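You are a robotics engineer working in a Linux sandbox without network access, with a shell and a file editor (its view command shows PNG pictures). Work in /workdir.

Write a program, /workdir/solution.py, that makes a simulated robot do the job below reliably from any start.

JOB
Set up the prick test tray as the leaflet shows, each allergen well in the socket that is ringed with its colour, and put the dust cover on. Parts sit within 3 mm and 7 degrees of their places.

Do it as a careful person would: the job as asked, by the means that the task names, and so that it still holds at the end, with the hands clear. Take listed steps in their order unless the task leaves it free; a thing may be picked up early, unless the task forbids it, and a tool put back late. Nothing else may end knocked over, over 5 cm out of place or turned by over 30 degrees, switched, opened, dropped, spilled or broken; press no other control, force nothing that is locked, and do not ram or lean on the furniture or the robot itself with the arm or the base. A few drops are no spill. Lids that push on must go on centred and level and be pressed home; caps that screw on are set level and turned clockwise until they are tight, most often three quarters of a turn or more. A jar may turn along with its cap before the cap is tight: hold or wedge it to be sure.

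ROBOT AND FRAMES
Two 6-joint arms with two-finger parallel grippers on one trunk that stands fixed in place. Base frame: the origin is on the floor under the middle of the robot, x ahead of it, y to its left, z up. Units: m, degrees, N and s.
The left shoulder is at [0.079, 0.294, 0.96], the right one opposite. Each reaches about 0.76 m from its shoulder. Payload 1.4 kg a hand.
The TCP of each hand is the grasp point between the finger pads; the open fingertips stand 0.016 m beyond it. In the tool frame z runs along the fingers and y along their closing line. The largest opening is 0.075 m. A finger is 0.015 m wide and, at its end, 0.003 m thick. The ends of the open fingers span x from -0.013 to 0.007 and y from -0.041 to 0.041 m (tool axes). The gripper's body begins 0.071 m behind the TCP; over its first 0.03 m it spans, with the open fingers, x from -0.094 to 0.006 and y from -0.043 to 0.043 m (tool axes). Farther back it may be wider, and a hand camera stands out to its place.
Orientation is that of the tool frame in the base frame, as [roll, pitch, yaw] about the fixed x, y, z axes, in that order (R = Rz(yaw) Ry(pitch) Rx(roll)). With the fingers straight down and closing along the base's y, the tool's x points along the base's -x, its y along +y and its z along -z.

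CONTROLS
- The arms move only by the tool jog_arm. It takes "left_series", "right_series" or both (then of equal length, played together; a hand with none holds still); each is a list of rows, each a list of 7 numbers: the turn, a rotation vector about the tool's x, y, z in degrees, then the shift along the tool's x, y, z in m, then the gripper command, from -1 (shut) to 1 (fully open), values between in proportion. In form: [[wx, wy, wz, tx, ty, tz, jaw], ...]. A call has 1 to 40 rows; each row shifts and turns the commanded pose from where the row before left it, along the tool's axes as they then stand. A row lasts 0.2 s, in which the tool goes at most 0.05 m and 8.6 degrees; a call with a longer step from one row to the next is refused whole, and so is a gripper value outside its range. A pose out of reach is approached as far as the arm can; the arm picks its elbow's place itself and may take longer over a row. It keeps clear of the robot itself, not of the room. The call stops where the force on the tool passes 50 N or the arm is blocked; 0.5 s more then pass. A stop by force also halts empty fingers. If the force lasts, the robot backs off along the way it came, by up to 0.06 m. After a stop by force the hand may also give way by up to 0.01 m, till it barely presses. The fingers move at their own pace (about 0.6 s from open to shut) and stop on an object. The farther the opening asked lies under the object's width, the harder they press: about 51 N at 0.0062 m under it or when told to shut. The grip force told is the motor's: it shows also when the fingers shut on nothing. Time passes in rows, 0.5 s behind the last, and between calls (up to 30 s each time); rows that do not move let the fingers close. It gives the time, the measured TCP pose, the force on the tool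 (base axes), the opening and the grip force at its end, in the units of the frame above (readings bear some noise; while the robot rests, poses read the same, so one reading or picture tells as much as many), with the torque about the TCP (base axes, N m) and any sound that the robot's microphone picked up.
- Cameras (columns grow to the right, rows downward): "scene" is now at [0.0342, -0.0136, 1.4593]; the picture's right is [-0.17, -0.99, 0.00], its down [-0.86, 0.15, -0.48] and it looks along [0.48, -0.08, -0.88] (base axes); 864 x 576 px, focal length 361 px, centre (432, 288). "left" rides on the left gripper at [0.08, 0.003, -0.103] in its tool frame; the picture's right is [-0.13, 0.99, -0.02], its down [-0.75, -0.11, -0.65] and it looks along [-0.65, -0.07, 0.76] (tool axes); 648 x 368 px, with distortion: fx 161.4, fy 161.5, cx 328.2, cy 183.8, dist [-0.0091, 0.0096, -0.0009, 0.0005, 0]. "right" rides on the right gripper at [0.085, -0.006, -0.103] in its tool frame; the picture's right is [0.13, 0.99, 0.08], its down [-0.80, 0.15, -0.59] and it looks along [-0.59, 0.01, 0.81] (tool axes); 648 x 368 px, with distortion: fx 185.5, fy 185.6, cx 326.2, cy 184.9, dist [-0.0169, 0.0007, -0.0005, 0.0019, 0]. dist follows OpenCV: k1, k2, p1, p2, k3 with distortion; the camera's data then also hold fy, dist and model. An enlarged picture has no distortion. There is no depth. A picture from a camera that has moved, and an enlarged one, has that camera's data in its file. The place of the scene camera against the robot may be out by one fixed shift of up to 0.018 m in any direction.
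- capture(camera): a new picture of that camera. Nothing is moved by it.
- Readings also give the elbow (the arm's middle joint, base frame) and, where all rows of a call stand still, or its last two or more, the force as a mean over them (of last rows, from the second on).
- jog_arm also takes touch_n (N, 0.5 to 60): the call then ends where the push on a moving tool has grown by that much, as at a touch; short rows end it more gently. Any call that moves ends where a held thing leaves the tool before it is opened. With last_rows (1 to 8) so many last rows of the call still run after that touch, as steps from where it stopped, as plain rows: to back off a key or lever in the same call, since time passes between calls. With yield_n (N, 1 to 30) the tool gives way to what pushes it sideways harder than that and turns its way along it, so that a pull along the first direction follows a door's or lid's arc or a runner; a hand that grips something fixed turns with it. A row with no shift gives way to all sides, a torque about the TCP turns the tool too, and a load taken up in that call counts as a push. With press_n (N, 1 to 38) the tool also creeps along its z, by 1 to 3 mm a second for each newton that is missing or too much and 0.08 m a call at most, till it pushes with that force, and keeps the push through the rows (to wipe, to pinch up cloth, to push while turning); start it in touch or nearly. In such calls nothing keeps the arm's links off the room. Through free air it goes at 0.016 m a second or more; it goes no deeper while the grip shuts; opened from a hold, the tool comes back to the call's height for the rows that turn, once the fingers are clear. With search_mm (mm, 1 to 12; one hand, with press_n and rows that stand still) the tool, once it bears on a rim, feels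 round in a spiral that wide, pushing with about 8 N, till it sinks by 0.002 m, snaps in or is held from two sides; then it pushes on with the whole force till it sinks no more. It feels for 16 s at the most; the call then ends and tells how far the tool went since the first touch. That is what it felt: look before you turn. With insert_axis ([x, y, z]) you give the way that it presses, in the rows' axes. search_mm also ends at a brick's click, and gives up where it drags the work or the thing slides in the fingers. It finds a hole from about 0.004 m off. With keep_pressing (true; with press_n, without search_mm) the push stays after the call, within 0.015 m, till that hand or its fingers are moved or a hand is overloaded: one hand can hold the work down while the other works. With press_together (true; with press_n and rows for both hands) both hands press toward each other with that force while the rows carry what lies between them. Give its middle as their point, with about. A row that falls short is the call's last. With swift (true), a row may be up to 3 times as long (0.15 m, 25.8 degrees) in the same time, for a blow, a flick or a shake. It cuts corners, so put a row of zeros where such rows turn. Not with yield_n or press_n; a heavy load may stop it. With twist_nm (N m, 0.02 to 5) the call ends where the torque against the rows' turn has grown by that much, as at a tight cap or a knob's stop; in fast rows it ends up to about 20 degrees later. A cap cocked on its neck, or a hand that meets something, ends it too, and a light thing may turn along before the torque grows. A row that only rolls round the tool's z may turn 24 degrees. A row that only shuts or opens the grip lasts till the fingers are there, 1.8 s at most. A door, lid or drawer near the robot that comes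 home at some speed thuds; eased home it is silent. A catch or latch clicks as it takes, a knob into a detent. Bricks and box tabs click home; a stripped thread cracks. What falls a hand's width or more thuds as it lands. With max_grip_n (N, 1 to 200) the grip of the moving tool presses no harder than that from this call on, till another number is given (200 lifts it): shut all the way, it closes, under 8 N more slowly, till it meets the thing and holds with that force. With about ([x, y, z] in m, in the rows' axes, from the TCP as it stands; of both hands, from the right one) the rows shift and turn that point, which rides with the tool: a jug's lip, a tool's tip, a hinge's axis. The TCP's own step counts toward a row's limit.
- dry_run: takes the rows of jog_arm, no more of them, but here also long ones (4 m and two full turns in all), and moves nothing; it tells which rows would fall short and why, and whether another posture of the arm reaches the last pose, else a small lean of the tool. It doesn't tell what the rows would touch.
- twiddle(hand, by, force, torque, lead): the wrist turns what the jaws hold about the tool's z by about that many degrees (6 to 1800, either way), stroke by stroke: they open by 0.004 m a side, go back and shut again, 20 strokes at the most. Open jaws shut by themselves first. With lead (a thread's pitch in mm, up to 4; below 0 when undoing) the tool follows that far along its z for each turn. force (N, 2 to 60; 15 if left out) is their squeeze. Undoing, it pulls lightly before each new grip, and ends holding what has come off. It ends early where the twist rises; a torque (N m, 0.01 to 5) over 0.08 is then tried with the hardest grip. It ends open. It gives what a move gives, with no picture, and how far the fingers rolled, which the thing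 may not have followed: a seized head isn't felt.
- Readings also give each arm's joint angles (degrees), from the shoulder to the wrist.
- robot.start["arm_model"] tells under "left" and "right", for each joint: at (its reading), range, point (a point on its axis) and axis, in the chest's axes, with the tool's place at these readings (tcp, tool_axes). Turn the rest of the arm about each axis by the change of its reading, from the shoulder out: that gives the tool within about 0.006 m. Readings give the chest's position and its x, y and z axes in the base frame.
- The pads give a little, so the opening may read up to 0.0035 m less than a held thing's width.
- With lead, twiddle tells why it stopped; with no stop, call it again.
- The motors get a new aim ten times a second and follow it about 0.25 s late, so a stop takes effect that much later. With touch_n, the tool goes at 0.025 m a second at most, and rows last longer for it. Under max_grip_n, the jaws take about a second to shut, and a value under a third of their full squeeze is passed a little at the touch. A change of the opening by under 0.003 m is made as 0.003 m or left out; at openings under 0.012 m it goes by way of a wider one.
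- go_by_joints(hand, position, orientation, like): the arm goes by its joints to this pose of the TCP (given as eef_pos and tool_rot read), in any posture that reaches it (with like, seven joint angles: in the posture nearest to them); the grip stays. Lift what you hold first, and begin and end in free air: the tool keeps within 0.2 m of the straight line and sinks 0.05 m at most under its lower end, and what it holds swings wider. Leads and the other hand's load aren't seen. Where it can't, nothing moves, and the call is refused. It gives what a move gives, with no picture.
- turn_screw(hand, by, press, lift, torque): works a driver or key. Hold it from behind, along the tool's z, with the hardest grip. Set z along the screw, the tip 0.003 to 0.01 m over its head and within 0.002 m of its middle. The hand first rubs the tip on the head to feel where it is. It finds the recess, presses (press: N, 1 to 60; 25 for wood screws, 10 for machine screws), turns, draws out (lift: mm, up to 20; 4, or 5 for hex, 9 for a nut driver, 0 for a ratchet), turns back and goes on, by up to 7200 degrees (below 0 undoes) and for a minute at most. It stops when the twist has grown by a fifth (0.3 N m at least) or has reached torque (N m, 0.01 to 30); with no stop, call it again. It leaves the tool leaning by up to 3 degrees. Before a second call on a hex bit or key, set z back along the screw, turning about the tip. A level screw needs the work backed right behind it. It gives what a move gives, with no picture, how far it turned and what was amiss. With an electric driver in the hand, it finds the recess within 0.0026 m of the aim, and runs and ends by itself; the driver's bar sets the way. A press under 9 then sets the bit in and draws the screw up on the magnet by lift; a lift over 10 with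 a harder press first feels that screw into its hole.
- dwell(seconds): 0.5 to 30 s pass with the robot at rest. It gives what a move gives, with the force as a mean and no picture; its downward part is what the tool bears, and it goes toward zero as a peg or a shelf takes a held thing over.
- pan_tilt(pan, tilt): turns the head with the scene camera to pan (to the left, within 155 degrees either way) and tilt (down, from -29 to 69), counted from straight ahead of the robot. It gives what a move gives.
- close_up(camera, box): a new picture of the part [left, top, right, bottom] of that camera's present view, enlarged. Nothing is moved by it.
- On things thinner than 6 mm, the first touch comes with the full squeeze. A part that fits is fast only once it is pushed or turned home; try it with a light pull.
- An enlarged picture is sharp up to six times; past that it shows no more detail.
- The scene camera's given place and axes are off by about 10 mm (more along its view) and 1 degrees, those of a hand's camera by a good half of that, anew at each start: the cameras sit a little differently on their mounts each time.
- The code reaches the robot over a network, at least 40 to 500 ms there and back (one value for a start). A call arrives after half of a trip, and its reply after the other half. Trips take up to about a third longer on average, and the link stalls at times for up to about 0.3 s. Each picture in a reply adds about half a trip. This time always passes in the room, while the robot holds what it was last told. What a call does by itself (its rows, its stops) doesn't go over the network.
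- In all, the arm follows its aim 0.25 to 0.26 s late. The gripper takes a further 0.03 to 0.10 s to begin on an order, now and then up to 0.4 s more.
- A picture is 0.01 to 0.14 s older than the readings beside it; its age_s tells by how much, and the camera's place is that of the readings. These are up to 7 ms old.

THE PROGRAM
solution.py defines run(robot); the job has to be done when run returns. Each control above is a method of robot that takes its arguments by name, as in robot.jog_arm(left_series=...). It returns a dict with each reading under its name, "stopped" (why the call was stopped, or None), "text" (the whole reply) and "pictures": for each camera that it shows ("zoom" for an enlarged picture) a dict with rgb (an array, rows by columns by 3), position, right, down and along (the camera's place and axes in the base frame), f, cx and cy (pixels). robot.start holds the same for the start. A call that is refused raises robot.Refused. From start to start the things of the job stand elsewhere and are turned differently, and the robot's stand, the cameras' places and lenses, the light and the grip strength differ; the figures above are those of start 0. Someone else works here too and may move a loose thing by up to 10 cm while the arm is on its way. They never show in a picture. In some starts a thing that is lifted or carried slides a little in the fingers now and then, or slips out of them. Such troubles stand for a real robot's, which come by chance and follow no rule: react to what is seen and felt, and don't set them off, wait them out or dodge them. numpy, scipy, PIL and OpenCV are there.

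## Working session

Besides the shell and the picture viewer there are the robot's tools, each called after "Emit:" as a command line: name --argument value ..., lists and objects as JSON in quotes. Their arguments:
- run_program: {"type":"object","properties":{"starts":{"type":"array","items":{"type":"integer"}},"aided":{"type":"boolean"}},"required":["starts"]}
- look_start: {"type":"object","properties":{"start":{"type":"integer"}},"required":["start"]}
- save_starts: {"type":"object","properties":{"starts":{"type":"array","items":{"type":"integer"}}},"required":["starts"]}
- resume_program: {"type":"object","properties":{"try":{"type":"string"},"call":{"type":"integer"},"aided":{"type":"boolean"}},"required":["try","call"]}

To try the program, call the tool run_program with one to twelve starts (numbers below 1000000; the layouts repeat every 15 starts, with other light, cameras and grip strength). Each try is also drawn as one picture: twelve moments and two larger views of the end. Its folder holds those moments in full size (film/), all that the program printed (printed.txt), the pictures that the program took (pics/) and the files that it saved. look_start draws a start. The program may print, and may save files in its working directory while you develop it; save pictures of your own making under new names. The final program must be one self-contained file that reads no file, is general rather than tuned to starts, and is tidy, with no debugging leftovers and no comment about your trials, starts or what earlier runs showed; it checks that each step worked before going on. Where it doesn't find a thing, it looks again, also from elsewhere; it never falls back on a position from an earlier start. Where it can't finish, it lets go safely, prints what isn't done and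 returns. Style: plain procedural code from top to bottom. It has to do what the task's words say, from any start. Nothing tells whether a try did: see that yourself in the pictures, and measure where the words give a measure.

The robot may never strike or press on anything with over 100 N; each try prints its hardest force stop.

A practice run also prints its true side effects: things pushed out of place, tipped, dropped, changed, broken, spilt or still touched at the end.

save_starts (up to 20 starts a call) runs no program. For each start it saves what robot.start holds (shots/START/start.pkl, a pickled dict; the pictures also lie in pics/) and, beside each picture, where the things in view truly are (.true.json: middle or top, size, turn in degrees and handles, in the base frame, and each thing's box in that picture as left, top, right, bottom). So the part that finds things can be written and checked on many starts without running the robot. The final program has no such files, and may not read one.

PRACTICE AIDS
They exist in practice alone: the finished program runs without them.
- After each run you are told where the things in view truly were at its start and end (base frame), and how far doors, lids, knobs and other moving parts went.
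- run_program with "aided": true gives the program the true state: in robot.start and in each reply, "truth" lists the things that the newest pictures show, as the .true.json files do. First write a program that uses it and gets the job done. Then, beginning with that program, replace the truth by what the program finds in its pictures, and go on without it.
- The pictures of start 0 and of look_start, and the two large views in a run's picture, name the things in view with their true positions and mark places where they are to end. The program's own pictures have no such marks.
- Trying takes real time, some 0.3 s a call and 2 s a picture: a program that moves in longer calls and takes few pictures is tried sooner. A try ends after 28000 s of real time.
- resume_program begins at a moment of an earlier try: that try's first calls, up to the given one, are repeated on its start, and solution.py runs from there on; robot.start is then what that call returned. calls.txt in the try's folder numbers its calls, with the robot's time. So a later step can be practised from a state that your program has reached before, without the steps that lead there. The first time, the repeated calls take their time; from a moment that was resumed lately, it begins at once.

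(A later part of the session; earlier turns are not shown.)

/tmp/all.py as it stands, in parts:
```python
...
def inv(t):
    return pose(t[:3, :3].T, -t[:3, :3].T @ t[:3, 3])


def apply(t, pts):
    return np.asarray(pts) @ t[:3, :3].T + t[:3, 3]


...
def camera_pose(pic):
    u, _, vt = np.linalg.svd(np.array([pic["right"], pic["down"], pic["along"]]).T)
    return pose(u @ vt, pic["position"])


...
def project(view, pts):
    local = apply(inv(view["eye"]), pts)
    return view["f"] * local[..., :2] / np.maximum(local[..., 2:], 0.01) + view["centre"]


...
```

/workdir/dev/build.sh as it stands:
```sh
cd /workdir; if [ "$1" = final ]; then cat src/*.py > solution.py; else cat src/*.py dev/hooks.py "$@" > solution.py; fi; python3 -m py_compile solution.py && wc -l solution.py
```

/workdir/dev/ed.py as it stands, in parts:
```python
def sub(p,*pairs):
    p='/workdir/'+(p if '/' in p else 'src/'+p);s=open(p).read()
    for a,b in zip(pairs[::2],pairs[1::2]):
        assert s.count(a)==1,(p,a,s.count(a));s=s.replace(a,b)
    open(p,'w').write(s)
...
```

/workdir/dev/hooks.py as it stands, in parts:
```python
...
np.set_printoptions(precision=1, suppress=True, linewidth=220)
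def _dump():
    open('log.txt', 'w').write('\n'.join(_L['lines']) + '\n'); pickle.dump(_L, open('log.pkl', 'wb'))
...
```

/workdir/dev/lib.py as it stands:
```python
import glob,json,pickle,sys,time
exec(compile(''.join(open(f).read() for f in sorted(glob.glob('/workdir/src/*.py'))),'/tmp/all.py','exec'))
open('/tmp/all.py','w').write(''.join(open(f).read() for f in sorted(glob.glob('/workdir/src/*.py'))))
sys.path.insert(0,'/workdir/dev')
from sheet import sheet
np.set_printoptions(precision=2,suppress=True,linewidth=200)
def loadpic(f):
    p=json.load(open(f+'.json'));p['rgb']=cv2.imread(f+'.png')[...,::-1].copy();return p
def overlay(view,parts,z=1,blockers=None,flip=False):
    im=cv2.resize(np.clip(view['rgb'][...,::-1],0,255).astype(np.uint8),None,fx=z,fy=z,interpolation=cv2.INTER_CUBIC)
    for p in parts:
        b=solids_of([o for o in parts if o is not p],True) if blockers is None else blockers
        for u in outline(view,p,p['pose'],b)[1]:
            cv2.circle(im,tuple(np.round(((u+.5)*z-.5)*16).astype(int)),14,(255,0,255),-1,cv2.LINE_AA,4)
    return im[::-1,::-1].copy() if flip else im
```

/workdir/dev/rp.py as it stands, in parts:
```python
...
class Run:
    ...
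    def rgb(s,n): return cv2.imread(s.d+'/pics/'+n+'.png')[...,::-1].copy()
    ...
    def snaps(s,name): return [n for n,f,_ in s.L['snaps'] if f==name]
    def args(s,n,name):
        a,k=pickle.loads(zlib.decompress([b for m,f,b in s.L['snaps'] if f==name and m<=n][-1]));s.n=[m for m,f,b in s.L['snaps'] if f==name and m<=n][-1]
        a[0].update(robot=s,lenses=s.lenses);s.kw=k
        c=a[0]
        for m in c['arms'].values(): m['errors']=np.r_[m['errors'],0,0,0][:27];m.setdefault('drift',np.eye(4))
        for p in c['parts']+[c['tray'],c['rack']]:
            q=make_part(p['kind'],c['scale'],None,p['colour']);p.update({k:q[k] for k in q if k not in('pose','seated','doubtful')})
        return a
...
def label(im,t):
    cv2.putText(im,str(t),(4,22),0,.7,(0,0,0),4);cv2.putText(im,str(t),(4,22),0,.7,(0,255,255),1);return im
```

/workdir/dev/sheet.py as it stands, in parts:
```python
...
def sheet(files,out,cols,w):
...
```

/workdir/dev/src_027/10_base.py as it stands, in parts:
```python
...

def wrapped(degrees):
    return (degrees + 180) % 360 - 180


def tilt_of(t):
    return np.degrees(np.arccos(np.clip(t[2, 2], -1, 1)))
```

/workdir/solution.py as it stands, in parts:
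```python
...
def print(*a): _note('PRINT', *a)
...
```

```bash
cd /workdir/dev; cat > q.py <<'E'
from rp import *
ims=[]
for d in sorted(glob.glob('/workdir/runs/027_start*')+glob.glob('/workdir/runs/026_start1[01][047]'))[:15]:
    R=Run(os.path.basename(d));cell=R.args(R.snaps('survey')[0],'survey')[0];T=cell['mat']['pose'];s=cell['mat']['mm']
    P=apply(T,np.array([(255,215,135),(255,-175,135),(185,-175,-8),(185,215,-8)])*s);best=None
    for n in R.file:
        if n>60: break
        r=R.calls[n-1][2];p=list(r['pictures'].values())[0];v=dict(eye=camera_pose(p),f=p['f'],centre=np.array([p['cx'],p['cy']]))
        if (apply(inv(v['eye']),P)[:,2]<.03).any(): continue
        uv=project(v,P).astype(np.float32);box=np.float32([(0,0),(864,0),(864,576),(0,576)]) if R.calls[n-1][1].get('camera','scene')=='scene' else np.float32([(0,0),(648,0),(648,368),(0,368)])
        a=cv2.intersectConvexConvex(uv,box)[0];w=a*(a/cv2.contourArea(uv))**6
        if best is None or w>best[0]: best=(w,n,uv)
    M=cv2.getPerspectiveTransform(best[2],np.float32([(0,0),(480,0),(480,210),(0,210)]))
    ims.append(label(cv2.warpPerspective(np.ascontiguousarray(R.rgb(R.file[best[1]])[...,::-1]),M,(480,210),flags=cv2.INTER_CUBIC),d[-3:]))
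sheet(ims,'/tmp/a.png',3,480)
E
python3 q.py
```

```text
(no output)
```

View /tmp/a.png

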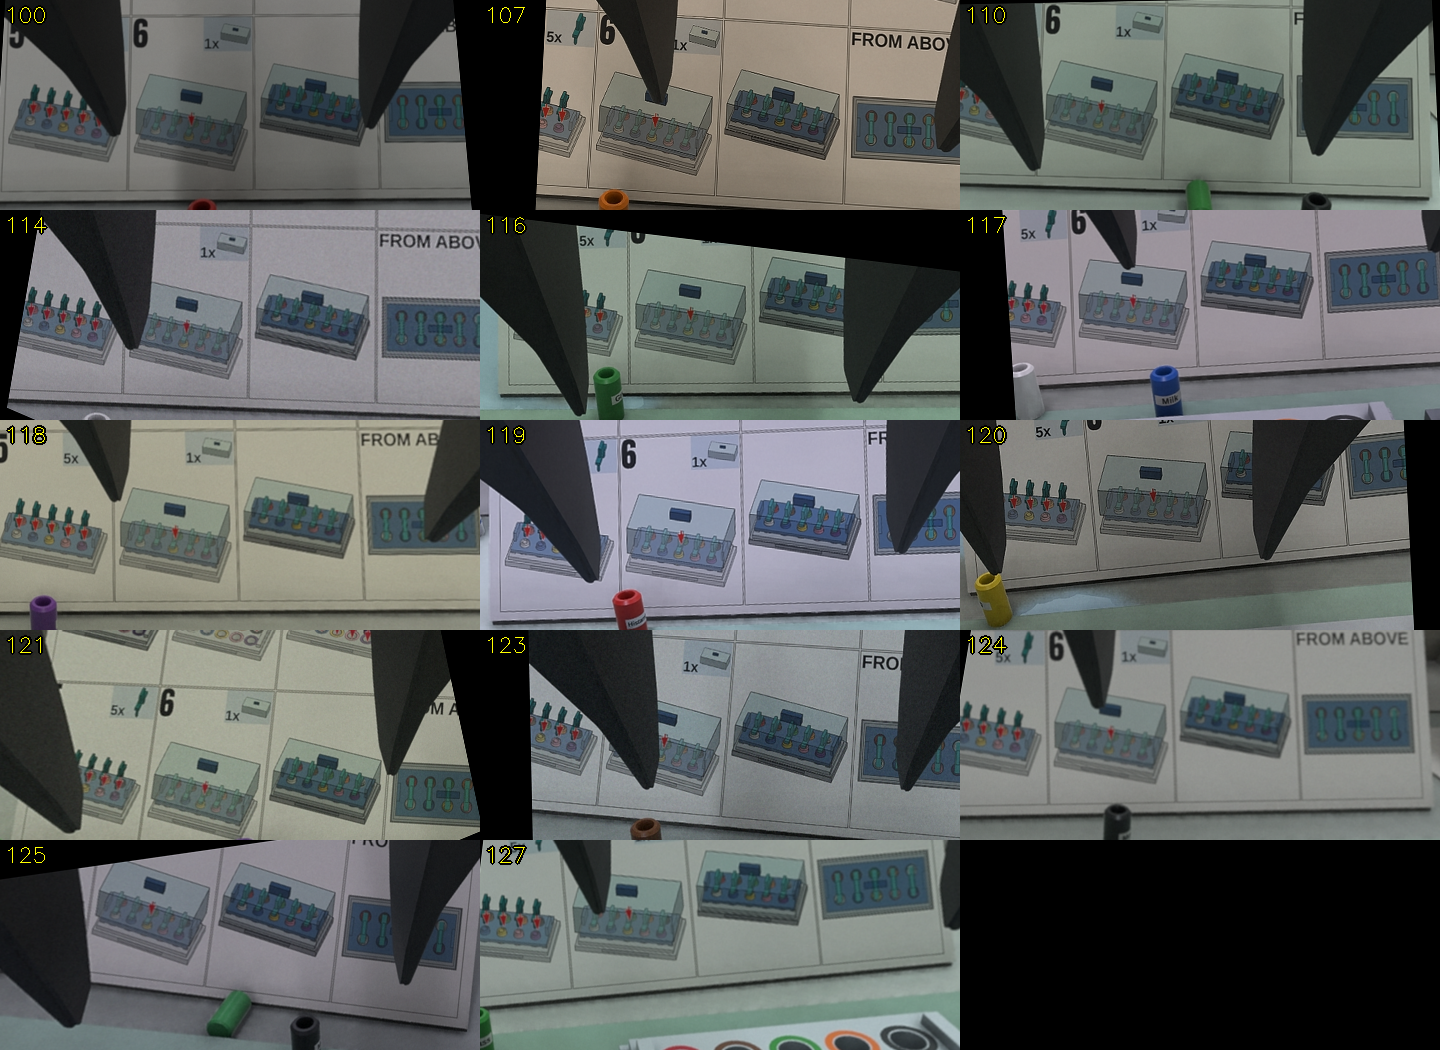

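```bash
cd /workdir/dev; sed -i 's/\[(255,215,135),(255,-175,135),(185,-175,-8),(185,215,-8)\]/[(305,150,235),(305,-175,235),(245,-175,115),(245,150,115)]/; s/if n>60: break/if 60<n<len(R.calls)-14: continue/' q.py; python3 q.py
```

```text
(no output)
```

View /tmp/a.png

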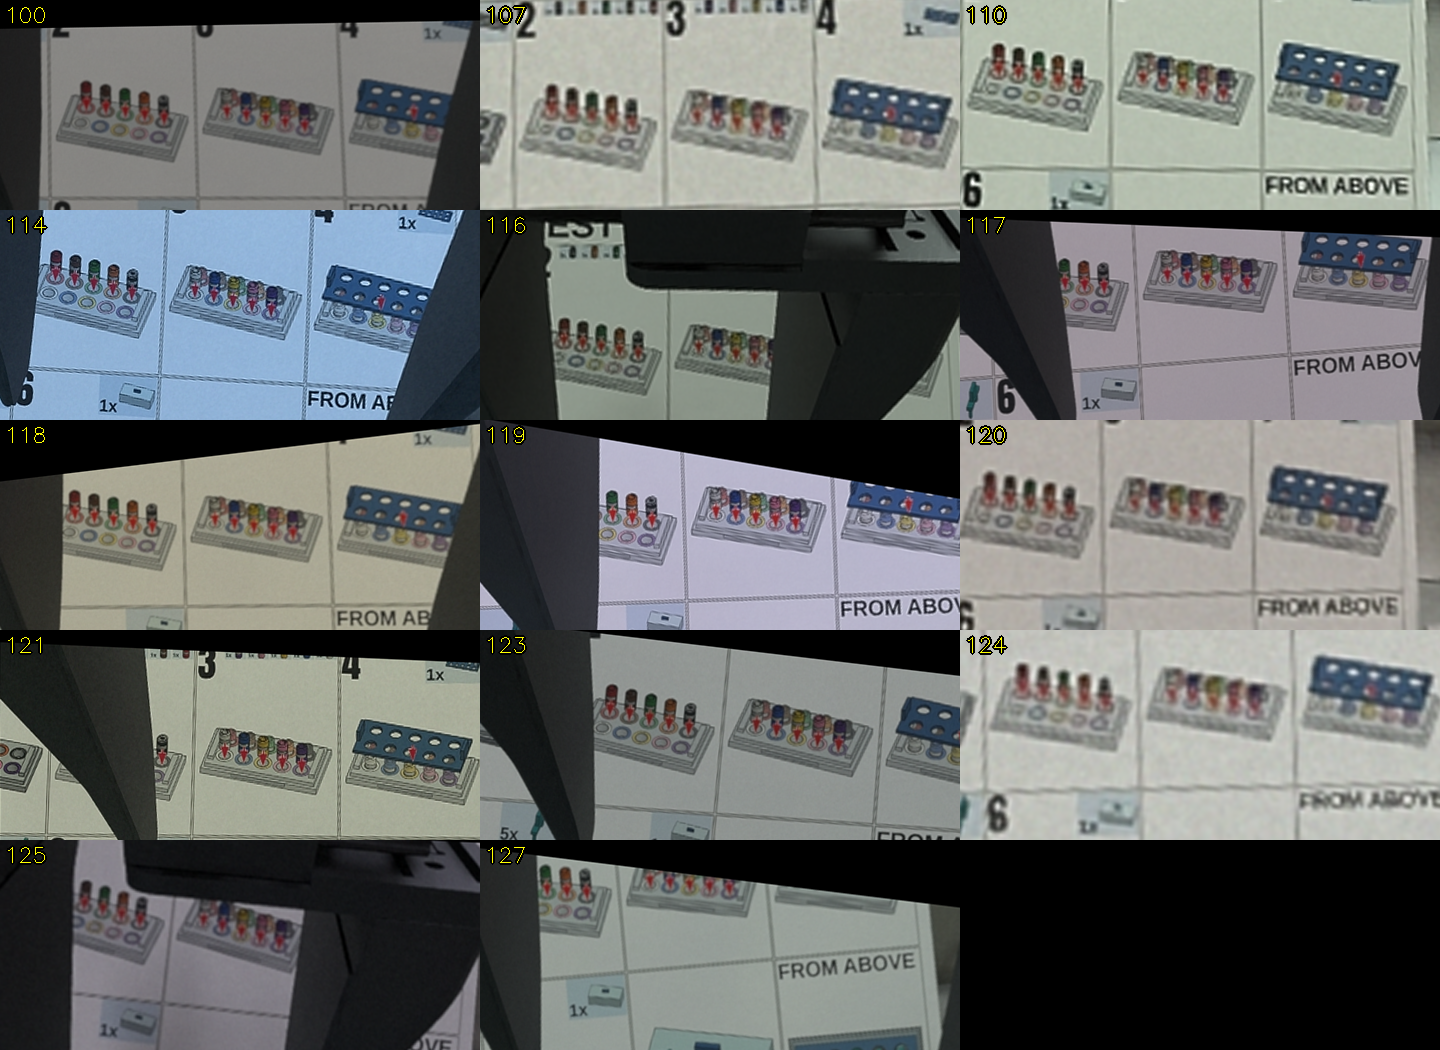

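```bash
cd /workdir/dev; sh build.sh; python3 mock.py 023_start3 | tail -2 | cut -c1-150; sh build.sh final; cd ..; python3 - <<'E'
import ast,re
s=open('solution.py').read();t=ast.parse(s)
loads=[n.id for n in ast.walk(t) if isinstance(n,ast.Name) and isinstance(n.ctx,ast.Load)]
top=[n.name for n in t.body if isinstance(n,(ast.FunctionDef,ast.ClassDef))]+[x.id for n in t.body if isinstance(n,ast.Assign) for g in n.targets for x in ast.walk(g) if isinstance(x,ast.Name)]+[a.asname or a.name for n in t.body if isinstance(n,(ast.Import,ast.ImportFrom)) for a in n.names]
print('unused top',[n for n in top if n not in loads],'dups',{n for n in top if top.count(n)>1})
for f in t.body:
    if isinstance(f,ast.FunctionDef):
        L={n.id for n in ast.walk(f) if isinstance(n,ast.Name) and isinstance(n.ctx,ast.Load)}
        S={n.id for n in ast.walk(f) if isinstance(n,ast.Name) and isinstance(n.ctx,ast.Store)}|{a.arg for a in f.args.args}
        if S-L-{'_'}: print(f.name,S-L-{'_'})
print('long',[l for l in s.split('\n') if len(l)>120])
print(re.findall(r'truth|open\(|pickle|_note|TODO|debug',s))
E
grep -n "#" solution.py | grep -v -- "-----" | cut -c1-135; grep -n "print(" solution.py; wc solution.py
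```

```text
1907 solution.py
['plate: the tray is not where it was', 'cover: the tray is not where it was', 'The tray is set up and covered.'] calls 423 real 65 cpu 69 MB 277
 56 == red left 0/-10>84/-10 w18 c0.3 0.12 t=105 | 73 == brown left -23/30>-96/30 w18 c0.3 0.11 t=0 | 90 == green right 48/30>72/30 w18 c0.3 0.13 t=0 
1809 solution.py
unused top ['wrapped', 'run'] dups set()
long []
[]
91:# Blocks of each part: middle x and y, half sizes in x and y, bottom, top, colour.
390:# For each joint: its axis, and the link that follows it.
446:# Cross sections in the tool frame: z, x from and to, y from and to. A finger's y counts from its pad.
451:# The robot's stand, and the x and z of the corner round it that an arm, by its own readings, refuses to enter.
528:# Expected size of each error of an arm: joint zeros, sag per N m, play, the camera's turn and shift, the hand's shift.
532:# The hand's shift fades toward full stretch, where it would take more than this angle at a joint.
668:# The ways in which a thing can rest: its tilt, its height over the floor, the turn after which it looks alike.
671:# How to search for it: at which level over the mat, in which steps of yaw, in tiles of which size and at which
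672:# grain (in millimetres), how many finds to examine, and the slack of their fit.
1135:# What it costs to come no nearer to anything than each of the MARGINS; the first entry is for a collision.
1140:# How much wider than a part the fingers open: to take it, to take it where room is short, and to let it go.
1333:# The turns about z, y and x by which a part that has fallen may lie askew.
1339:# How squarely a small part has to be seen; outside this range, sockets and straight edges can pass for it.
1469:# For each kind: how high over its place the hand lines up and how far it reaches into its seat, in millimetres.
1627:# Places in the mat's frame round which the hands' cameras search, in millimetres.
1716:        print(f"{cell['doing']}: {trouble}")
1808:        print("Not seated:", ", ".join(name_of(part) for part in steps[left[0]] if not part["seated"]))
1809:    print("Not done: " + ", ".join(left) if left else "The tray is set up and covered.")
 1809 12321 93070 solution.py
```

```bash
cd /workdir; sed -n 1,94p src/60_calibrate.py; sed -n 125,141p src/60_calibrate.py; ls runs/027_start116 runs/027_start116/film
```

```text
# ---------------------------------------------------------------- measuring the arms' errors

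FINGERTIP = np.array([6.4, 38.9, 15.5]) * MM


def hand_view(cell, arm, pts, border):
    """A close-up from the hand's camera of the points and a border round them."""
    eye = true_tool(arm) @ arm["eye"]
    around = np.vstack([pts + way * border for way in spokes(8) @ eye[:3, :3].T])
    return make_view(enlarged(cell, arm["side"], eye, around), eye, arm["balance"])


def corners_of(part, place=None):
    return apply(part["pose"] if place is None else place, np.vstack(part["corners"]))


def sees(arm, tools, pts):
    """From which tool poses the points are in the hand camera's picture and clear of the fingers."""
    seen = swept(np.linalg.inv(tools @ arm["eye"]), pts)
    across, down = np.moveaxis(seen[..., :2] / np.maximum(seen[..., 2:], 0.01), -1, 0)
    clear = (down < -0.05) | (np.abs(across) > 0.5 + down)
    return ((np.abs(across) < 1.3) & (np.abs(down) < 0.8)).all(1) & (clear.mean(1) > 0.85)


def viewpoints(cell, arm, heights, count):
    """Tool poses high over the mat, as unlike as can be, from which the hand's camera sees the whole tray."""
    tray, mat, rng = cell["tray"], cell["mat"], np.random.default_rng(0)
    draws = rng.uniform((-130, -20, -0.2, -0.28, 0.13), (130, 45, 0.14, 0.28, 0.2), (5000, 5))
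    tools = np.array([mat["pose"] @ tool_pose(yaw, lean, pos) for yaw, lean, *pos in draws])
    tools = tools[joint_margin(joints_for(arm, tools)) > 14]
    away = (tools @ arm["eye"])[:, :3, 3] - tray["pose"][:3, 3]
    good = sees(arm, tools, corners_of(tray)) & (unit(away)[:, 2] > 0.6)
    good[good] = clearance(heights, swept(tools[good], hand_points(arm, FULL_GAP))) == len(MARGINS)
    tools, joints = tools[good], joints_for(arm, tools[good]) * (2, 1.5, 1, 1, 1.5, 0.7)
    middles = (np.linalg.inv(tools @ arm["eye"]) @ tray["pose"])[:, :3, 3]
    chosen = [np.argmin(np.linalg.norm(middles - (0, -0.09, 0.22), axis=1))]
    while len(chosen) < count:
        chosen.append(np.argmax(np.linalg.norm(joints[:, None] - joints[chosen], axis=2).min(1)))
    tour = [chosen.pop(0)]
    while chosen:
        tour.append(chosen.pop(np.argmin(np.linalg.norm(joints[chosen] - joints[tour[-1]], axis=1))))
    return tools[tour]


def sight_tray(cell, arm, rough):
    """The tray's pose as the hand's camera sees it, or None. With rough, it may be far from where it is expected."""
    tray = cell["tray"]
    view = hand_view(cell, arm, corners_of(tray), 0.05 if rough else 0.02)
    way = unit(tray["pose"][:3, 3] - view["eye"][:3, 3])
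    steps = range(-3, 4) if rough else range(-1, 2)
    guesses = [shift(*way * depth * 0.011) @ tray["pose"] @ spin(yaw * 2.5) for depth in steps for yaw in steps]
    blockers = hand_solids(arm, arm["gap"], true_tool(arm))
    place, score = locate([view], tray, guesses, blockers, 0.07 if rough else 0.03, [8, 8, 8, 30, 30, 30],
                          tries=4, grain=2 * MM)
    place, score = refine([view], tray, place, blockers, [8, 8, 8, 30, 30, 30])
    if score < 0.5:
        return None
    if rough:
        arm["balance"] = arm["balance"] * white_balance(view, tray, place)
    seen = inv(view["eye"]) @ place
    return dict(joints=arm["joints"], loads=gravity_loads(arm, arm["joints"]), play=arm["play"],
                seen=pose(seen[:3, :3], seen[:3, 3] / tray["mm"]))


def fit_errors(cell, sightings):
    """Finds the arms' errors, the tray's place and the kit's size that make all sightings agree."""
    tray = cell["tray"]
    data = [(cell["arms"][side], *(np.array([s[key] for s in seen]) for key in ("joints", "loads", "play", "seen")))
            for side, seen in sightings.items() if seen]

    def misfit(x):
        out = [x[5:], (x[:5] - cell["first_guess"]) / (0.015, 0.015, 0.015, 1.0, 0.025)]
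        for (arm, joints, loads, play, seen), errors in zip(data, x[5:].reshape(len(data), -1) * ERROR_SIZES):
            seen = seen.copy()
            seen[:, :3, 3] *= x[4] * MM
            eyes = camera_at(arm, joints, loads, play, errors)
            miss = inv(shift(*x[:3]) @ spin(x[3])) @ eyes @ seen
            misread = (eyes @ inv(arm["mount"]) - link_frames(arm, joints)[-1])[:, :3, 3].mean(0)
            out += [miss[:, :3, 3].ravel() / MM, np.degrees(turn_vec(miss)).ravel() / 0.25, misread / (8 * MM)]
        return np.concatenate(out)

    x = np.concatenate([cell["first_guess"]] + [np.zeros(len(ERROR_SIZES))] * len(data))
    x = least_squares(misfit, x, x_scale="jac").x
    for (arm, *_), errors in zip(data, x[5:].reshape(len(data), -1) * ERROR_SIZES):
        arm["errors"] = errors
    set_tray(cell, x[4], shift(*x[:3]) @ spin(x[3]), tray["colour"])


def set_tray(cell, scale, place, colours):
    cell["scale"], cell["tray"] = scale, make_part("tray", scale, place, colours)
    cell["mat"] = make_part("mat", scale, place @ shift(*np.array([-60, -15, -22.3]) * scale * MM))
    cell["rack"] = make_part("rack", scale, place @ shift(*np.array([-60, -155, 3.7]) * scale * MM))
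    tips, ways = FINGERTIP * [(1, 1, 1), (1, -1, 1)], []
    for tip in tips:
        ahead = unit(np.cross(tip - arm["mount"][:3, 3], (0, -1, 0)))
        along, across = np.meshgrid(np.arange(28, -34, -0.1), np.arange(-22, 22, 0.1), indexing="ij")
        pts = tip + (along[..., None] * ahead + across[..., None] * (0, 1, 0)) * MM
        patch = sample(light, project(view, pts))
        dark = (patch < np.percentile(patch, (1, 70)).mean()).astype(np.uint8)
        _, labels, stats, _ = cv2.connectedComponentsWithStats(cv2.morphologyEx(dark, cv2.MORPH_OPEN, np.ones((7, 7))))
        if len(stats) < 2:
            return None
        finger = labels == 1 + np.argmax(stats[1:, cv2.CC_STAT_AREA])
        end = finger & (along > along[finger].max() - 1.5)
        if along[end].max() > 27 or np.ptp(across[end]) > 6:
            return None
        ways.append(unit(pts[end].mean(0) - arm["mount"][:3, 3]))
    ranges = np.linalg.lstsq(np.c_[ways[0], -ways[1]], tips[0] - tips[1], rcond=None)[0]
    return arm["mount"][:3, 3] + ranges @ ways / 2 - tips.mean(0)
runs/027_start116:
calls.txt
film
film.png
log.pkl
log.txt
pics
printed.txt
solution.py

runs/027_start116/film:
00_0s.png
01_41s.png
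02_81s.png
03_163s.png
04_229s.png
05_321s.png
06_403s.png
07_564s.png
08_775s.png
09_957s.png
10_1121s.png
11_1252s.png
```

```bash
cd /workdir/dev; python3 - <<'E'
from ed import *
t='''def wrapped(degrees):
    return (degrees + 180) % 360 - 180


'''
sub('10_base.py',t,'')
s=open('hooks.py').read().replace("def _dump():","def wrapped(d): return (d + 180) % 360 - 180\ndef _dump():",1);open('hooks.py','w').write(s)
E
sh build.sh final; grep -c "wrapped\|_note" ../solution.py; cp -r ../src src_028; md5sum ../solution.py; tail -14 ../solution.py
```

```text
1805 solution.py
0
8db555d5f147fd805a93ddf8038ad9f2  ../solution.py


def run(robot):
    cell = dict(robot=robot, lenses=robot.start["pictures"], arms={side: make_arm(robot.start, side) for side in SIDES},
                parts=[], obstacles=[], leaflet=180, chance=np.random.default_rng(0), doing="getting ready")
    steps = attempt(cell, get_ready) or attempt(cell, get_ready)
    left = list(steps or ["the whole job"])
    while steps and left and do_step(cell, steps[left[0]]):
        left.pop(0)
    for arm in cell["arms"].values():
        attempt(cell, park, arm)
    if steps and left:
        print("Not seated:", ", ".join(name_of(part) for part in steps[left[0]] if not part["seated"]))
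    print("Not done: " + ", ".join(left) if left else "The tray is set up and covered.")
```

Emit:
run_program --starts '[130,131,132,133,134,135,136,137,138,139]'

```text
start 130: the program ran to its end; ended at 1142 s after 506 calls; force stops 0; side effects: none; picture: runs/028_start130/film.png
truly, at the start (base frame, m): allergen well middle [0.506, 0.017, 0.769], turned 60.0 degrees; allergen well middle [0.435, 0.217, 0.769], turned -93.0 degrees; allergen well middle [0.486, 0.191, 0.769], turned -101.0 degrees; allergen well middle [0.267, 0.263, 0.753], turned 4.0 degrees; allergen well middle [0.382, 0.13, 0.769], turned -49.0 degrees; allergen well middle [0.281, 0.181, 0.769], turned -111.0 degrees; allergen well middle [0.194, 0.008, 0.761], turned -102.0 degrees; allergen well middle [0.377, 0.226, 0.769], turned -37.0 degrees; allergen well middle [0.446, 0.149, 0.769], turned 100.0 degrees; allergen well middle [0.217, 0.218, 0.769], turned 105.0 degrees; guide plate middle [0.303, -0.028, 0.776], turned 97.0 degrees; twin applicator middle [0.317, -0.179, 0.778], turned -174.0 degrees; twin applicator middle [0.352, -0.175, 0.778], turned -174.0 degrees; twin applicator middle [0.387, -0.171, 0.778], turned 3.0 degrees; twin applicator middle [0.421, -0.168, 0.778], turned -174.0 degrees; twin applicator middle [0.456, -0.164, 0.778], turned -174.0 degrees
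truly, at the end (base frame, m): allergen well middle [0.44, 0.055, 0.775], turned 1.0 degrees; allergen well middle [0.444, 0.02, 0.775], turned -154.0 degrees; allergen well middle [0.447, -0.014, 0.775], turned 115.0 degrees; allergen well middle [0.451, -0.049, 0.775], turned 60.0 degrees; allergen well middle [0.455, -0.084, 0.775], turned -154.0 degrees; allergen well middle [0.402, 0.051, 0.775], turned 130.0 degrees; allergen well middle [0.405, 0.016, 0.775], turned 124.0 degrees; allergen well middle [0.409, -0.018, 0.775], turned -89.0 degrees; allergen well middle [0.413, -0.053, 0.775], turned 127.0 degrees; allergen well middle [0.416, -0.088, 0.775], turned 95.0 degrees; guide plate middle [0.428, -0.017, 0.793], turned 96.0 degrees; twin applicator middle [0.432, -0.052, 0.796], turned -85.0 degrees; twin applicator middle [0.428, -0.018, 0.796], turned -85.0 degrees; twin applicator middle [0.42, 0.051, 0.796], turned 96.0 degrees; twin applicator middle [0.435, -0.087, 0.796], turned -84.0 degrees; twin applicator middle [0.425, 0.017, 0.796], turned -84.0 degrees
black well: it does not lie as it was seen
applicator: the tray is not where it was
The tray is set up and covered.

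start 131: the program ran to its end; ended at 1089 s after 519 calls; force stops 0; side effects: none; picture: runs/028_start131/film.png
truly, at the start (base frame, m): allergen well middle [0.59, 0.077, 0.771], turned -84.0 degrees; allergen well middle [0.283, -0.17, 0.763], turned -155.0 degrees; allergen well middle [0.658, -0.012, 0.771], turned -14.0 degrees; allergen well middle [0.446, 0.227, 0.763], turned 101.0 degrees; allergen well middle [0.446, 0.1, 0.771], turned -120.0 degrees; allergen well middle [0.611, 0.039, 0.771], turned 171.0 degrees; allergen well middle [0.397, 0.242, 0.763], turned -12.0 degrees; allergen well middle [0.493, 0.219, 0.763], turned -124.0 degrees; allergen well middle [0.604, 0.149, 0.771], turned -48.0 degrees; allergen well middle [0.301, -0.049, 0.754], turned -99.0 degrees; guide plate middle [0.417, -0.063, 0.778], turned -108.0 degrees; twin applicator middle [0.378, -0.216, 0.78], turned 166.0 degrees; twin applicator middle [0.412, -0.225, 0.78], turned 166.0 degrees; twin applicator middle [0.447, -0.234, 0.78], turned 166.0 degrees; twin applicator middle [0.481, -0.242, 0.78], turned 166.0 degrees; twin applicator middle [0.515, -0.251, 0.78], turned 166.0 degrees
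truly, at the end (base frame, m): allergen well middle [0.578, -0.037, 0.777], turned -74.0 degrees; allergen well middle [0.569, -0.072, 0.777], turned 131.0 degrees; allergen well middle [0.56, -0.106, 0.777], turned 59.0 degrees; allergen well middle [0.552, -0.139, 0.777], turned 161.0 degrees; allergen well middle [0.543, -0.174, 0.777], turned -71.0 degrees; allergen well middle [0.54, -0.027, 0.777], turned 145.0 degrees; allergen well middle [0.531, -0.062, 0.777], turned -82.0 degrees; allergen well middle [0.523, -0.096, 0.777], turned 152.0 degrees; allergen well middle [0.514, -0.13, 0.777], turned -12.0 degrees; allergen well middle [0.505, -0.164, 0.777], turned 126.0 degrees; guide plate middle [0.542, -0.1, 0.796], turned -104.0 degrees; twin applicator middle [0.531, -0.135, 0.798], turned -104.0 degrees; twin applicator middle [0.524, -0.169, 0.798], turned -103.0 degrees; twin applicator middle [0.54, -0.101, 0.798], turned -104.0 degrees; twin applicator middle [0.549, -0.068, 0.798], turned -105.0 degrees; twin applicator middle [0.561, -0.033, 0.798], turned -104.0 degrees
The tray is set up and covered.

start 132: the program ran to its end; ended at 1135 s after 556 calls; force stops 0; side effects: none; picture: runs/028_start132/film.png
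truly, at the start (base frame, m): allergen well middle [0.536, 0.26, 0.774], turned 28.0 degrees; allergen well middle [0.342, 0.241, 0.774], turned 136.0 degrees; allergen well middle [0.53, 0.209, 0.774], turned -12.0 degrees; allergen well middle [0.281, 0.33, 0.766], turned 50.0 degrees; allergen well middle [0.271, 0.022, 0.766], turned -59.0 degrees; allergen well middle [0.602, 0.196, 0.774], turned 111.0 degrees; allergen well middle [0.578, 0.092, 0.774], turned -70.0 degrees; allergen well middle [0.312, 0.303, 0.774], turned -123.0 degrees; allergen well middle [0.584, 0.276, 0.774], turned -50.0 degrees; allergen well middle [0.285, -0.05, 0.774], turned -165.0 degrees; guide plate middle [0.357, 0.052, 0.781], turned 93.0 degrees; twin applicator middle [0.37, -0.089, 0.783], turned -2.0 degrees; twin applicator middle [0.404, -0.091, 0.783], turned 178.0 degrees; twin applicator middle [0.438, -0.092, 0.783], turned 178.0 degrees; twin applicator middle [0.473, -0.094, 0.783], turned 178.0 degrees; twin applicator middle [0.507, -0.095, 0.783], turned 178.0 degrees
truly, at the end (base frame, m): allergen well middle [0.524, 0.121, 0.78], turned -79.0 degrees; allergen well middle [0.523, 0.087, 0.78], turned -14.0 degrees; allergen well middle [0.521, 0.053, 0.78], turned -95.0 degrees; allergen well middle [0.52, 0.019, 0.78], turned -155.0 degrees; allergen well middle [0.518, -0.016, 0.78], turned -1.0 degrees; allergen well middle [0.486, 0.123, 0.78], turned 66.0 degrees; allergen well middle [0.484, 0.089, 0.78], turned -22.0 degrees; allergen well middle [0.483, 0.055, 0.78], turned 105.0 degrees; allergen well middle [0.481, 0.02, 0.78], turned -84.0 degrees; allergen well middle [0.48, -0.015, 0.78], turned -155.0 degrees; guide plate middle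 [0.501, 0.054, 0.798], turned 88.0 degrees; twin applicator middle [0.503, 0.088, 0.8], turned -92.0 degrees; twin applicator middle [0.501, 0.02, 0.8], turned 89.0 degrees; twin applicator middle [0.502, 0.055, 0.8], turned 88.0 degrees; twin applicator middle [0.5, -0.016, 0.8], turned -92.0 degrees; twin applicator middle [0.507, 0.123, 0.8], turned 86.0 degrees
white well: it slipped out of the fingers
cover: it slipped out of the fingers
The tray is set up and covered.

start 133: the program ran to its end; ended at 920 s after 453 calls; force stops 0; side effects: none; picture: runs/028_start133/film.png
truly, at the start (base frame, m): allergen well middle [0.382, 0.147, 0.76], turned 19.0 degrees; allergen well middle [0.265, -0.222, 0.76], turned 80.0 degrees; allergen well middle [0.335, 0.088, 0.76], turned -130.0 degrees; allergen well middle [0.218, -0.076, 0.76], turned -179.0 degrees; allergen well middle [0.301, 0.169, 0.76], turned 103.0 degrees; allergen well middle [0.425, 0.212, 0.753], turned -132.0 degrees; allergen well middle [0.415, 0.12, 0.76], turned 108.0 degrees; allergen well middle [0.417, 0.07, 0.76], turned 117.0 degrees; allergen well middle [0.467, -0.231, 0.76], turned -6.0 degrees; allergen well middle [0.514, 0.078, 0.76], turned 45.0 degrees; guide plate middle [0.301, -0.076, 0.767], turned 80.0 degrees; twin applicator middle [0.302, -0.239, 0.77], turned -179.0 degrees; twin applicator middle [0.337, -0.238, 0.77], turned -179.0 degrees; twin applicator middle [0.371, -0.237, 0.77], turned -179.0 degrees; twin applicator middle [0.406, -0.236, 0.77], turned -179.0 degrees; twin applicator middle [0.44, -0.236, 0.77], turned -179.0 degrees
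truly, at the end (base frame, m): allergen well middle [0.442, -0.018, 0.766], turned -56.0 degrees; allergen well middle [0.443, -0.052, 0.766], turned 56.0 degrees; allergen well middle [0.444, -0.087, 0.766], turned -35.0 degrees; allergen well middle [0.445, -0.121, 0.766], turned 39.0 degrees; allergen well middle [0.446, -0.156, 0.766], turned 78.0 degrees; allergen well middle [0.404, -0.019, 0.766], turned 179.0 degrees; allergen well middle [0.405, -0.053, 0.766], turned 61.0 degrees; allergen well middle [0.406, -0.088, 0.766], turned 165.0 degrees; allergen well middle [0.407, -0.122, 0.766], turned 51.0 degrees; allergen well middle [0.407, -0.156, 0.766], turned 68.0 degrees; guide plate middle [0.424, -0.088, 0.784], turned 91.0 degrees; twin applicator middle [0.425, -0.122, 0.787], turned -89.0 degrees; twin applicator middle [0.424, -0.053, 0.787], turned -88.0 degrees; twin applicator middle [0.423, -0.02, 0.787], turned -90.0 degrees; twin applicator middle [0.425, -0.157, 0.787], turned -90.0 degrees; twin applicator middle [0.426, -0.088, 0.787], turned -88.0 degrees
The tray is set up and covered.

start 134: the program ran to its end; ended at 942 s after 453 calls; force stops 0; side effects: none; picture: runs/028_start134/film.png
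truly, at the start (base frame, m): allergen well middle [0.547, 0.131, 0.774], turned -11.0 degrees; allergen well middle [0.397, 0.29, 0.774], turned -179.0 degrees; allergen well middle [0.416, 0.233, 0.774], turned 168.0 degrees; allergen well middle [0.291, -0.108, 0.774], turned 20.0 degrees; allergen well middle [0.315, 0.261, 0.774], turned 129.0 degrees; allergen well middle [0.475, 0.192, 0.774], turned 71.0 degrees; allergen well middle [0.239, 0.172, 0.774], turned -81.0 degrees; allergen well middle [0.258, 0.25, 0.774], turned 10.0 degrees; allergen well middle [0.495, 0.259, 0.774], turned 69.0 degrees; allergen well middle [0.438, 0.264, 0.774], turned -19.0 degrees; guide plate middle [0.351, 0.024, 0.781], turned 96.0 degrees; twin applicator middle [0.383, -0.14, 0.783], turned -169.0 degrees; twin applicator middle [0.418, -0.133, 0.783], turned -169.0 degrees; twin applicator middle [0.453, -0.126, 0.783], turned -169.0 degrees; twin applicator middle [0.489, -0.119, 0.783], turned -169.0 degrees; twin applicator middle [0.524, -0.112, 0.783], turned -169.0 degrees
truly, at the end (base frame, m): allergen well middle [0.489, 0.112, 0.78], turned -113.0 degrees; allergen well middle [0.495, 0.076, 0.78], turned 132.0 degrees; allergen well middle [0.502, 0.041, 0.78], turned 38.0 degrees; allergen well middle [0.51, 0.005, 0.78], turned 67.0 degrees; allergen well middle [0.516, -0.03, 0.78], turned -15.0 degrees; allergen well middle [0.449, 0.104, 0.78], turned 64.0 degrees; allergen well middle [0.456, 0.068, 0.78], turned -95.0 degrees; allergen well middle [0.463, 0.034, 0.78], turned -2.0 degrees; allergen well middle [0.47, -0.002, 0.78], turned 91.0 degrees; allergen well middle [0.477, -0.037, 0.78], turned -112.0 degrees; guide plate middle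 [0.483, 0.037, 0.799], turned 101.0 degrees; twin applicator middle [0.469, 0.108, 0.801], turned -78.0 degrees; twin applicator middle [0.49, 0.001, 0.801], turned -79.0 degrees; twin applicator middle [0.483, 0.037, 0.801], turned -80.0 degrees; twin applicator middle [0.497, -0.034, 0.801], turned -79.0 degrees; twin applicator middle [0.477, 0.073, 0.801], turned -79.0 degrees
The tray is set up and covered.

start 135: the program ran to its end; ended at 1159 s after 554 calls; force stops 0; side effects: none; picture: runs/028_start135/film.png
truly, at the start (base frame, m): allergen well middle [0.539, 0.105, 0.762], turned -69.0 degrees; allergen well middle [0.305, -0.134, 0.754], turned -170.0 degrees; allergen well middle [0.282, 0.036, 0.754], turned -37.0 degrees; allergen well middle [0.432, 0.141, 0.762], turned -104.0 degrees; allergen well middle [0.495, 0.148, 0.762], turned 76.0 degrees; allergen well middle [0.575, 0.276, 0.745], turned -170.0 degrees; allergen well middle [0.364, 0.172, 0.762], turned -63.0 degrees; allergen well middle [0.594, 0.163, 0.762], turned -143.0 degrees; allergen well middle [0.439, 0.195, 0.762], turned 36.0 degrees; allergen well middle [0.491, 0.207, 0.762], turned -84.0 degrees; guide plate middle [0.395, -0.053, 0.768], turned -93.0 degrees; twin applicator middle [0.422, -0.202, 0.771], turned -172.0 degrees; twin applicator middle [0.456, -0.197, 0.771], turned -172.0 degrees; twin applicator middle [0.489, -0.192, 0.771], turned -172.0 degrees; twin applicator middle [0.523, -0.188, 0.771], turned -172.0 degrees; twin applicator middle [0.557, -0.183, 0.771], turned -172.0 degrees
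truly, at the end (base frame, m): allergen well middle [0.535, 0.031, 0.767], turned -140.0 degrees; allergen well middle [0.539, -0.003, 0.767], turned -61.0 degrees; allergen well middle [0.544, -0.036, 0.767], turned -38.0 degrees; allergen well middle [0.549, -0.07, 0.767], turned -116.0 degrees; allergen well middle [0.553, -0.104, 0.767], turned -93.0 degrees; allergen well middle [0.497, 0.026, 0.767], turned -82.0 degrees; allergen well middle [0.502, -0.008, 0.767], turned -28.0 degrees; allergen well middle [0.506, -0.041, 0.767], turned 135.0 degrees; allergen well middle [0.511, -0.075, 0.767], turned -48.0 degrees; guide plate middle [0.525, -0.039, 0.785], turned -82.0 degrees; twin applicator middle [0.526, -0.039, 0.788], turned -82.0 degrees; twin applicator middle [0.535, -0.106, 0.788], turned -83.0 degrees; twin applicator middle [0.521, -0.004, 0.788], turned -82.0 degrees; twin applicator middle [0.531, -0.072, 0.788], turned -82.0 degrees; twin applicator middle [0.517, 0.03, 0.788], turned -82.0 degrees; dust cover middle [0.526, -0.039, 0.798], turned -82.0 degrees
white well: the hand was stopped: stopped in row 14 (left hand): the arm was blocked (forearm on something outside); the commanded pose is now the measured one
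The tray is set up and covered.

start 136: the program ran to its end; ended at 1026 s after 511 calls; force stops 0; side effects: none; picture: runs/028_start136/film.png
truly, at the start (base frame, m): allergen well middle [0.308, 0.118, 0.764], turned -82.0 degrees; allergen well middle [0.638, 0.306, 0.747], turned 173.0 degrees; allergen well middle [0.606, 0.174, 0.764], turned -117.0 degrees; allergen well middle [0.291, 0.02, 0.756], turned 126.0 degrees; allergen well middle [0.55, 0.167, 0.764], turned 7.0 degrees; allergen well middle [0.288, 0.212, 0.756], turned -9.0 degrees; allergen well middle [0.504, 0.163, 0.764], turned 171.0 degrees; allergen well middle [0.599, 0.122, 0.763], turned -111.0 degrees; allergen well middle [0.491, 0.223, 0.764], turned 100.0 degrees; allergen well middle [0.619, -0.006, 0.763], turned 112.0 degrees; guide plate middle [0.366, -0.004, 0.77], turned 99.0 degrees; twin applicator middle [0.39, -0.152, 0.773], turned -3.0 degrees; twin applicator middle [0.426, -0.152, 0.773], turned -179.0 degrees; twin applicator middle [0.461, -0.153, 0.773], turned 179.0 degrees; twin applicator middle [0.497, -0.154, 0.773], turned 179.0 degrees; twin applicator middle [0.532, -0.154, 0.773], turned 179.0 degrees
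truly, at the end (base frame, m): allergen well middle [0.545, 0.071, 0.769], turned -79.0 degrees; allergen well middle [0.543, -0.001, 0.769], turned -106.0 degrees; allergen well middle [0.543, -0.036, 0.769], turned 124.0 degrees; allergen well middle [0.542, -0.072, 0.769], turned -53.0 degrees; allergen well middle [0.506, 0.071, 0.769], turned -151.0 degrees; allergen well middle [0.505, 0.036, 0.769], turned -72.0 degrees; allergen well middle [0.504, 0.0, 0.769], turned -100.0 degrees; allergen well middle [0.504, -0.036, 0.769], turned 17.0 degrees; allergen well middle [0.503, -0.072, 0.769], turned -163.0 degrees; guide plate middle [0.524, -0.001, 0.788], turned 89.0 degrees; twin applicator middle [0.525, 0.071, 0.791], turned -91.0 degrees; twin applicator middle [0.524, -0.001, 0.791], turned -91.0 degrees; twin applicator middle [0.523, -0.036, 0.791], turned -90.0 degrees; twin applicator middle [0.524, 0.034, 0.791], turned -91.0 degrees; twin applicator middle [0.522, -0.073, 0.791], turned -90.0 degrees; dust cover middle [0.524, -0.001, 0.801], turned 89.0 degrees
The tray is set up and covered.

start 137: the program ran to its end; ended at 1150 s after 507 calls; force stops 0; side effects: none; picture: runs/028_start137/film.png
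truly, at the start (base frame, m): allergen well middle [0.26, 0.299, 0.765], turned 144.0 degrees; allergen well middle [0.368, 0.259, 0.773], turned -112.0 degrees; allergen well middle [0.49, 0.203, 0.773], turned 15.0 degrees; allergen well middle [0.564, 0.076, 0.773], turned 172.0 degrees; allergen well middle [0.425, 0.262, 0.773], turned 37.0 degrees; allergen well middle [0.543, 0.175, 0.773], turned 13.0 degrees; allergen well middle [0.269, -0.072, 0.773], turned -18.0 degrees; allergen well middle [0.533, 0.258, 0.773], turned 173.0 degrees; allergen well middle [0.3, 0.287, 0.773], turned -138.0 degrees; allergen well middle [0.343, 0.138, 0.773], turned 25.0 degrees; guide plate middle [0.352, 0.01, 0.78], turned 91.0 degrees; twin applicator middle [0.347, -0.145, 0.782], turned 177.0 degrees; twin applicator middle [0.382, -0.147, 0.782], turned 177.0 degrees; twin applicator middle [0.418, -0.149, 0.782], turned 177.0 degrees; twin applicator middle [0.453, -0.15, 0.782], turned -1.0 degrees; twin applicator middle [0.489, -0.152, 0.782], turned 177.0 degrees
truly, at the end (base frame, m): allergen well middle [0.508, 0.071, 0.779], turned -120.0 degrees; allergen well middle [0.506, 0.036, 0.779], turned 164.0 degrees; allergen well middle [0.505, 0.0, 0.779], turned -65.0 degrees; allergen well middle [0.503, -0.035, 0.779], turned 98.0 degrees; allergen well middle [0.501, -0.071, 0.779], turned -45.0 degrees; allergen well middle [0.468, 0.073, 0.779], turned -69.0 degrees; allergen well middle [0.467, 0.038, 0.779], turned -32.0 degrees; allergen well middle [0.465, 0.002, 0.779], turned -141.0 degrees; allergen well middle [0.463, -0.033, 0.779], turned 101.0 degrees; allergen well middle [0.462, -0.069, 0.779], turned -12.0 degrees; guide plate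 middle [0.486, 0.0, 0.798], turned 87.0 degrees; twin applicator middle [0.487, 0.073, 0.8], turned 88.0 degrees; twin applicator middle [0.486, 0.002, 0.8], turned -93.0 degrees; twin applicator middle [0.487, 0.039, 0.8], turned 87.0 degrees; twin applicator middle [0.483, -0.036, 0.8], turned 88.0 degrees; twin applicator middle [0.48, -0.071, 0.8], turned -92.0 degrees
applicator: it slid in the fingers
The tray is set up and covered.

start 138: the program ran to its end; ended at 963 s after 489 calls; force stops 0; side effects: none; picture: runs/028_start138/film.png
truly, at the start (base frame, m): allergen well middle [0.312, 0.325, 0.748], turned -96.0 degrees; allergen well middle [0.579, 0.049, 0.756], turned -89.0 degrees; allergen well middle [0.281, 0.185, 0.748], turned -68.0 degrees; allergen well middle [0.55, 0.206, 0.756], turned 2.0 degrees; allergen well middle [0.265, -0.08, 0.748], turned -37.0 degrees; allergen well middle [0.289, 0.282, 0.748], turned 68.0 degrees; allergen well middle [0.281, 0.121, 0.748], turned -118.0 degrees; allergen well middle [0.304, 0.097, 0.756], turned 153.0 degrees; allergen well middle [0.331, 0.186, 0.756], turned 43.0 degrees; allergen well middle [0.369, 0.208, 0.756], turned 115.0 degrees; guide plate middle [0.366, 0.039, 0.762], turned 70.0 degrees; twin applicator middle [0.364, -0.115, 0.765], turned 175.0 degrees; twin applicator middle [0.397, -0.119, 0.765], turned 175.0 degrees; twin applicator middle [0.431, -0.122, 0.765], turned 175.0 degrees; twin applicator middle [0.464, -0.125, 0.765], turned 175.0 degrees; twin applicator middle [0.498, -0.128, 0.765], turned 173.0 degrees
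truly, at the end (base frame, m): allergen well middle [0.525, 0.084, 0.761], turned -1.0 degrees; allergen well middle [0.519, 0.017, 0.761], turned -32.0 degrees; allergen well middle [0.516, -0.018, 0.761], turned -8.0 degrees; allergen well middle [0.513, -0.051, 0.761], turned -71.0 degrees; allergen well middle [0.488, 0.087, 0.761], turned -99.0 degrees; allergen well middle [0.485, 0.054, 0.761], turned 148.0 degrees; allergen well middle [0.482, 0.02, 0.761], turned 164.0 degrees; allergen well middle [0.478, -0.013, 0.761], turned 56.0 degrees; allergen well middle [0.476, -0.047, 0.761], turned -40.0 degrees; guide plate middle [0.501, 0.019, 0.779], turned 84.0 degrees; twin applicator middle [0.506, 0.086, 0.781], turned 85.0 degrees; twin applicator middle [0.504, 0.051, 0.781], turned 84.0 degrees; twin applicator middle [0.494, -0.049, 0.781], turned -95.0 degrees; twin applicator middle [0.5, 0.018, 0.781], turned -96.0 degrees; twin applicator middle [0.496, -0.016, 0.781], turned -96.0 degrees; dust cover middle [0.501, 0.018, 0.791], turned -95.0 degrees
The tray is set up and covered.

start 139: the program ran to its end; ended at 1145 s after 548 calls; force stops 0; side effects: none; picture: runs/028_start139/film.png
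truly, at the start (base frame, m): allergen well middle [0.49, 0.201, 0.769], turned 140.0 degrees; allergen well middle [0.328, 0.184, 0.769], turned 102.0 degrees; allergen well middle [0.307, 0.216, 0.769], turned -96.0 degrees; allergen well middle [0.306, 0.159, 0.769], turned -2.0 degrees; allergen well middle [0.561, 0.08, 0.769], turned -12.0 degrees; allergen well middle [0.223, 0.199, 0.753], turned 103.0 degrees; allergen well middle [0.534, 0.207, 0.769], turned 111.0 degrees; allergen well middle [0.24, 0.256, 0.761], turned 116.0 degrees; allergen well middle [0.443, 0.248, 0.769], turned 16.0 degrees; allergen well middle [0.538, 0.279, 0.769], turned -32.0 degrees; guide plate middle [0.372, -0.019, 0.775], turned 87.0 degrees; twin applicator middle [0.394, -0.154, 0.777], turned -171.0 degrees; twin applicator middle [0.427, -0.149, 0.777], turned -171.0 degrees; twin applicator middle [0.46, -0.144, 0.777], turned 9.0 degrees; twin applicator middle [0.492, -0.139, 0.777], turned -171.0 degrees; twin applicator middle [0.525, -0.134, 0.777], turned -171.0 degrees
truly, at the end (base frame, m): allergen well middle [0.502, 0.075, 0.774], turned 58.0 degrees; allergen well middle [0.506, 0.042, 0.774], turned -17.0 degrees; allergen well middle [0.511, 0.009, 0.774], turned -129.0 degrees; allergen well middle [0.517, -0.024, 0.774], turned 44.0 degrees; allergen well middle [0.521, -0.057, 0.774], turned -83.0 degrees; allergen well middle [0.465, 0.069, 0.774], turned 16.0 degrees; allergen well middle [0.469, 0.036, 0.774], turned -10.0 degrees; allergen well middle [0.475, 0.004, 0.774], turned 93.0 degrees; allergen well middle [0.48, -0.029, 0.774], turned 7.0 degrees; allergen well middle [0.485, -0.062, 0.774], turned -114.0 degrees; guide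 plate middle [0.493, 0.006, 0.792], turned 99.0 degrees; twin applicator middle [0.503, -0.059, 0.794], turned -81.0 degrees; twin applicator middle [0.499, -0.028, 0.794], turned -82.0 degrees; twin applicator middle [0.493, 0.006, 0.794], turned 98.0 degrees; twin applicator middle [0.482, 0.073, 0.794], turned -80.0 degrees; twin applicator middle [0.488, 0.041, 0.794], turned -80.0 degrees
white well: it slipped out of the fingers
The tray is set up and covered.
```

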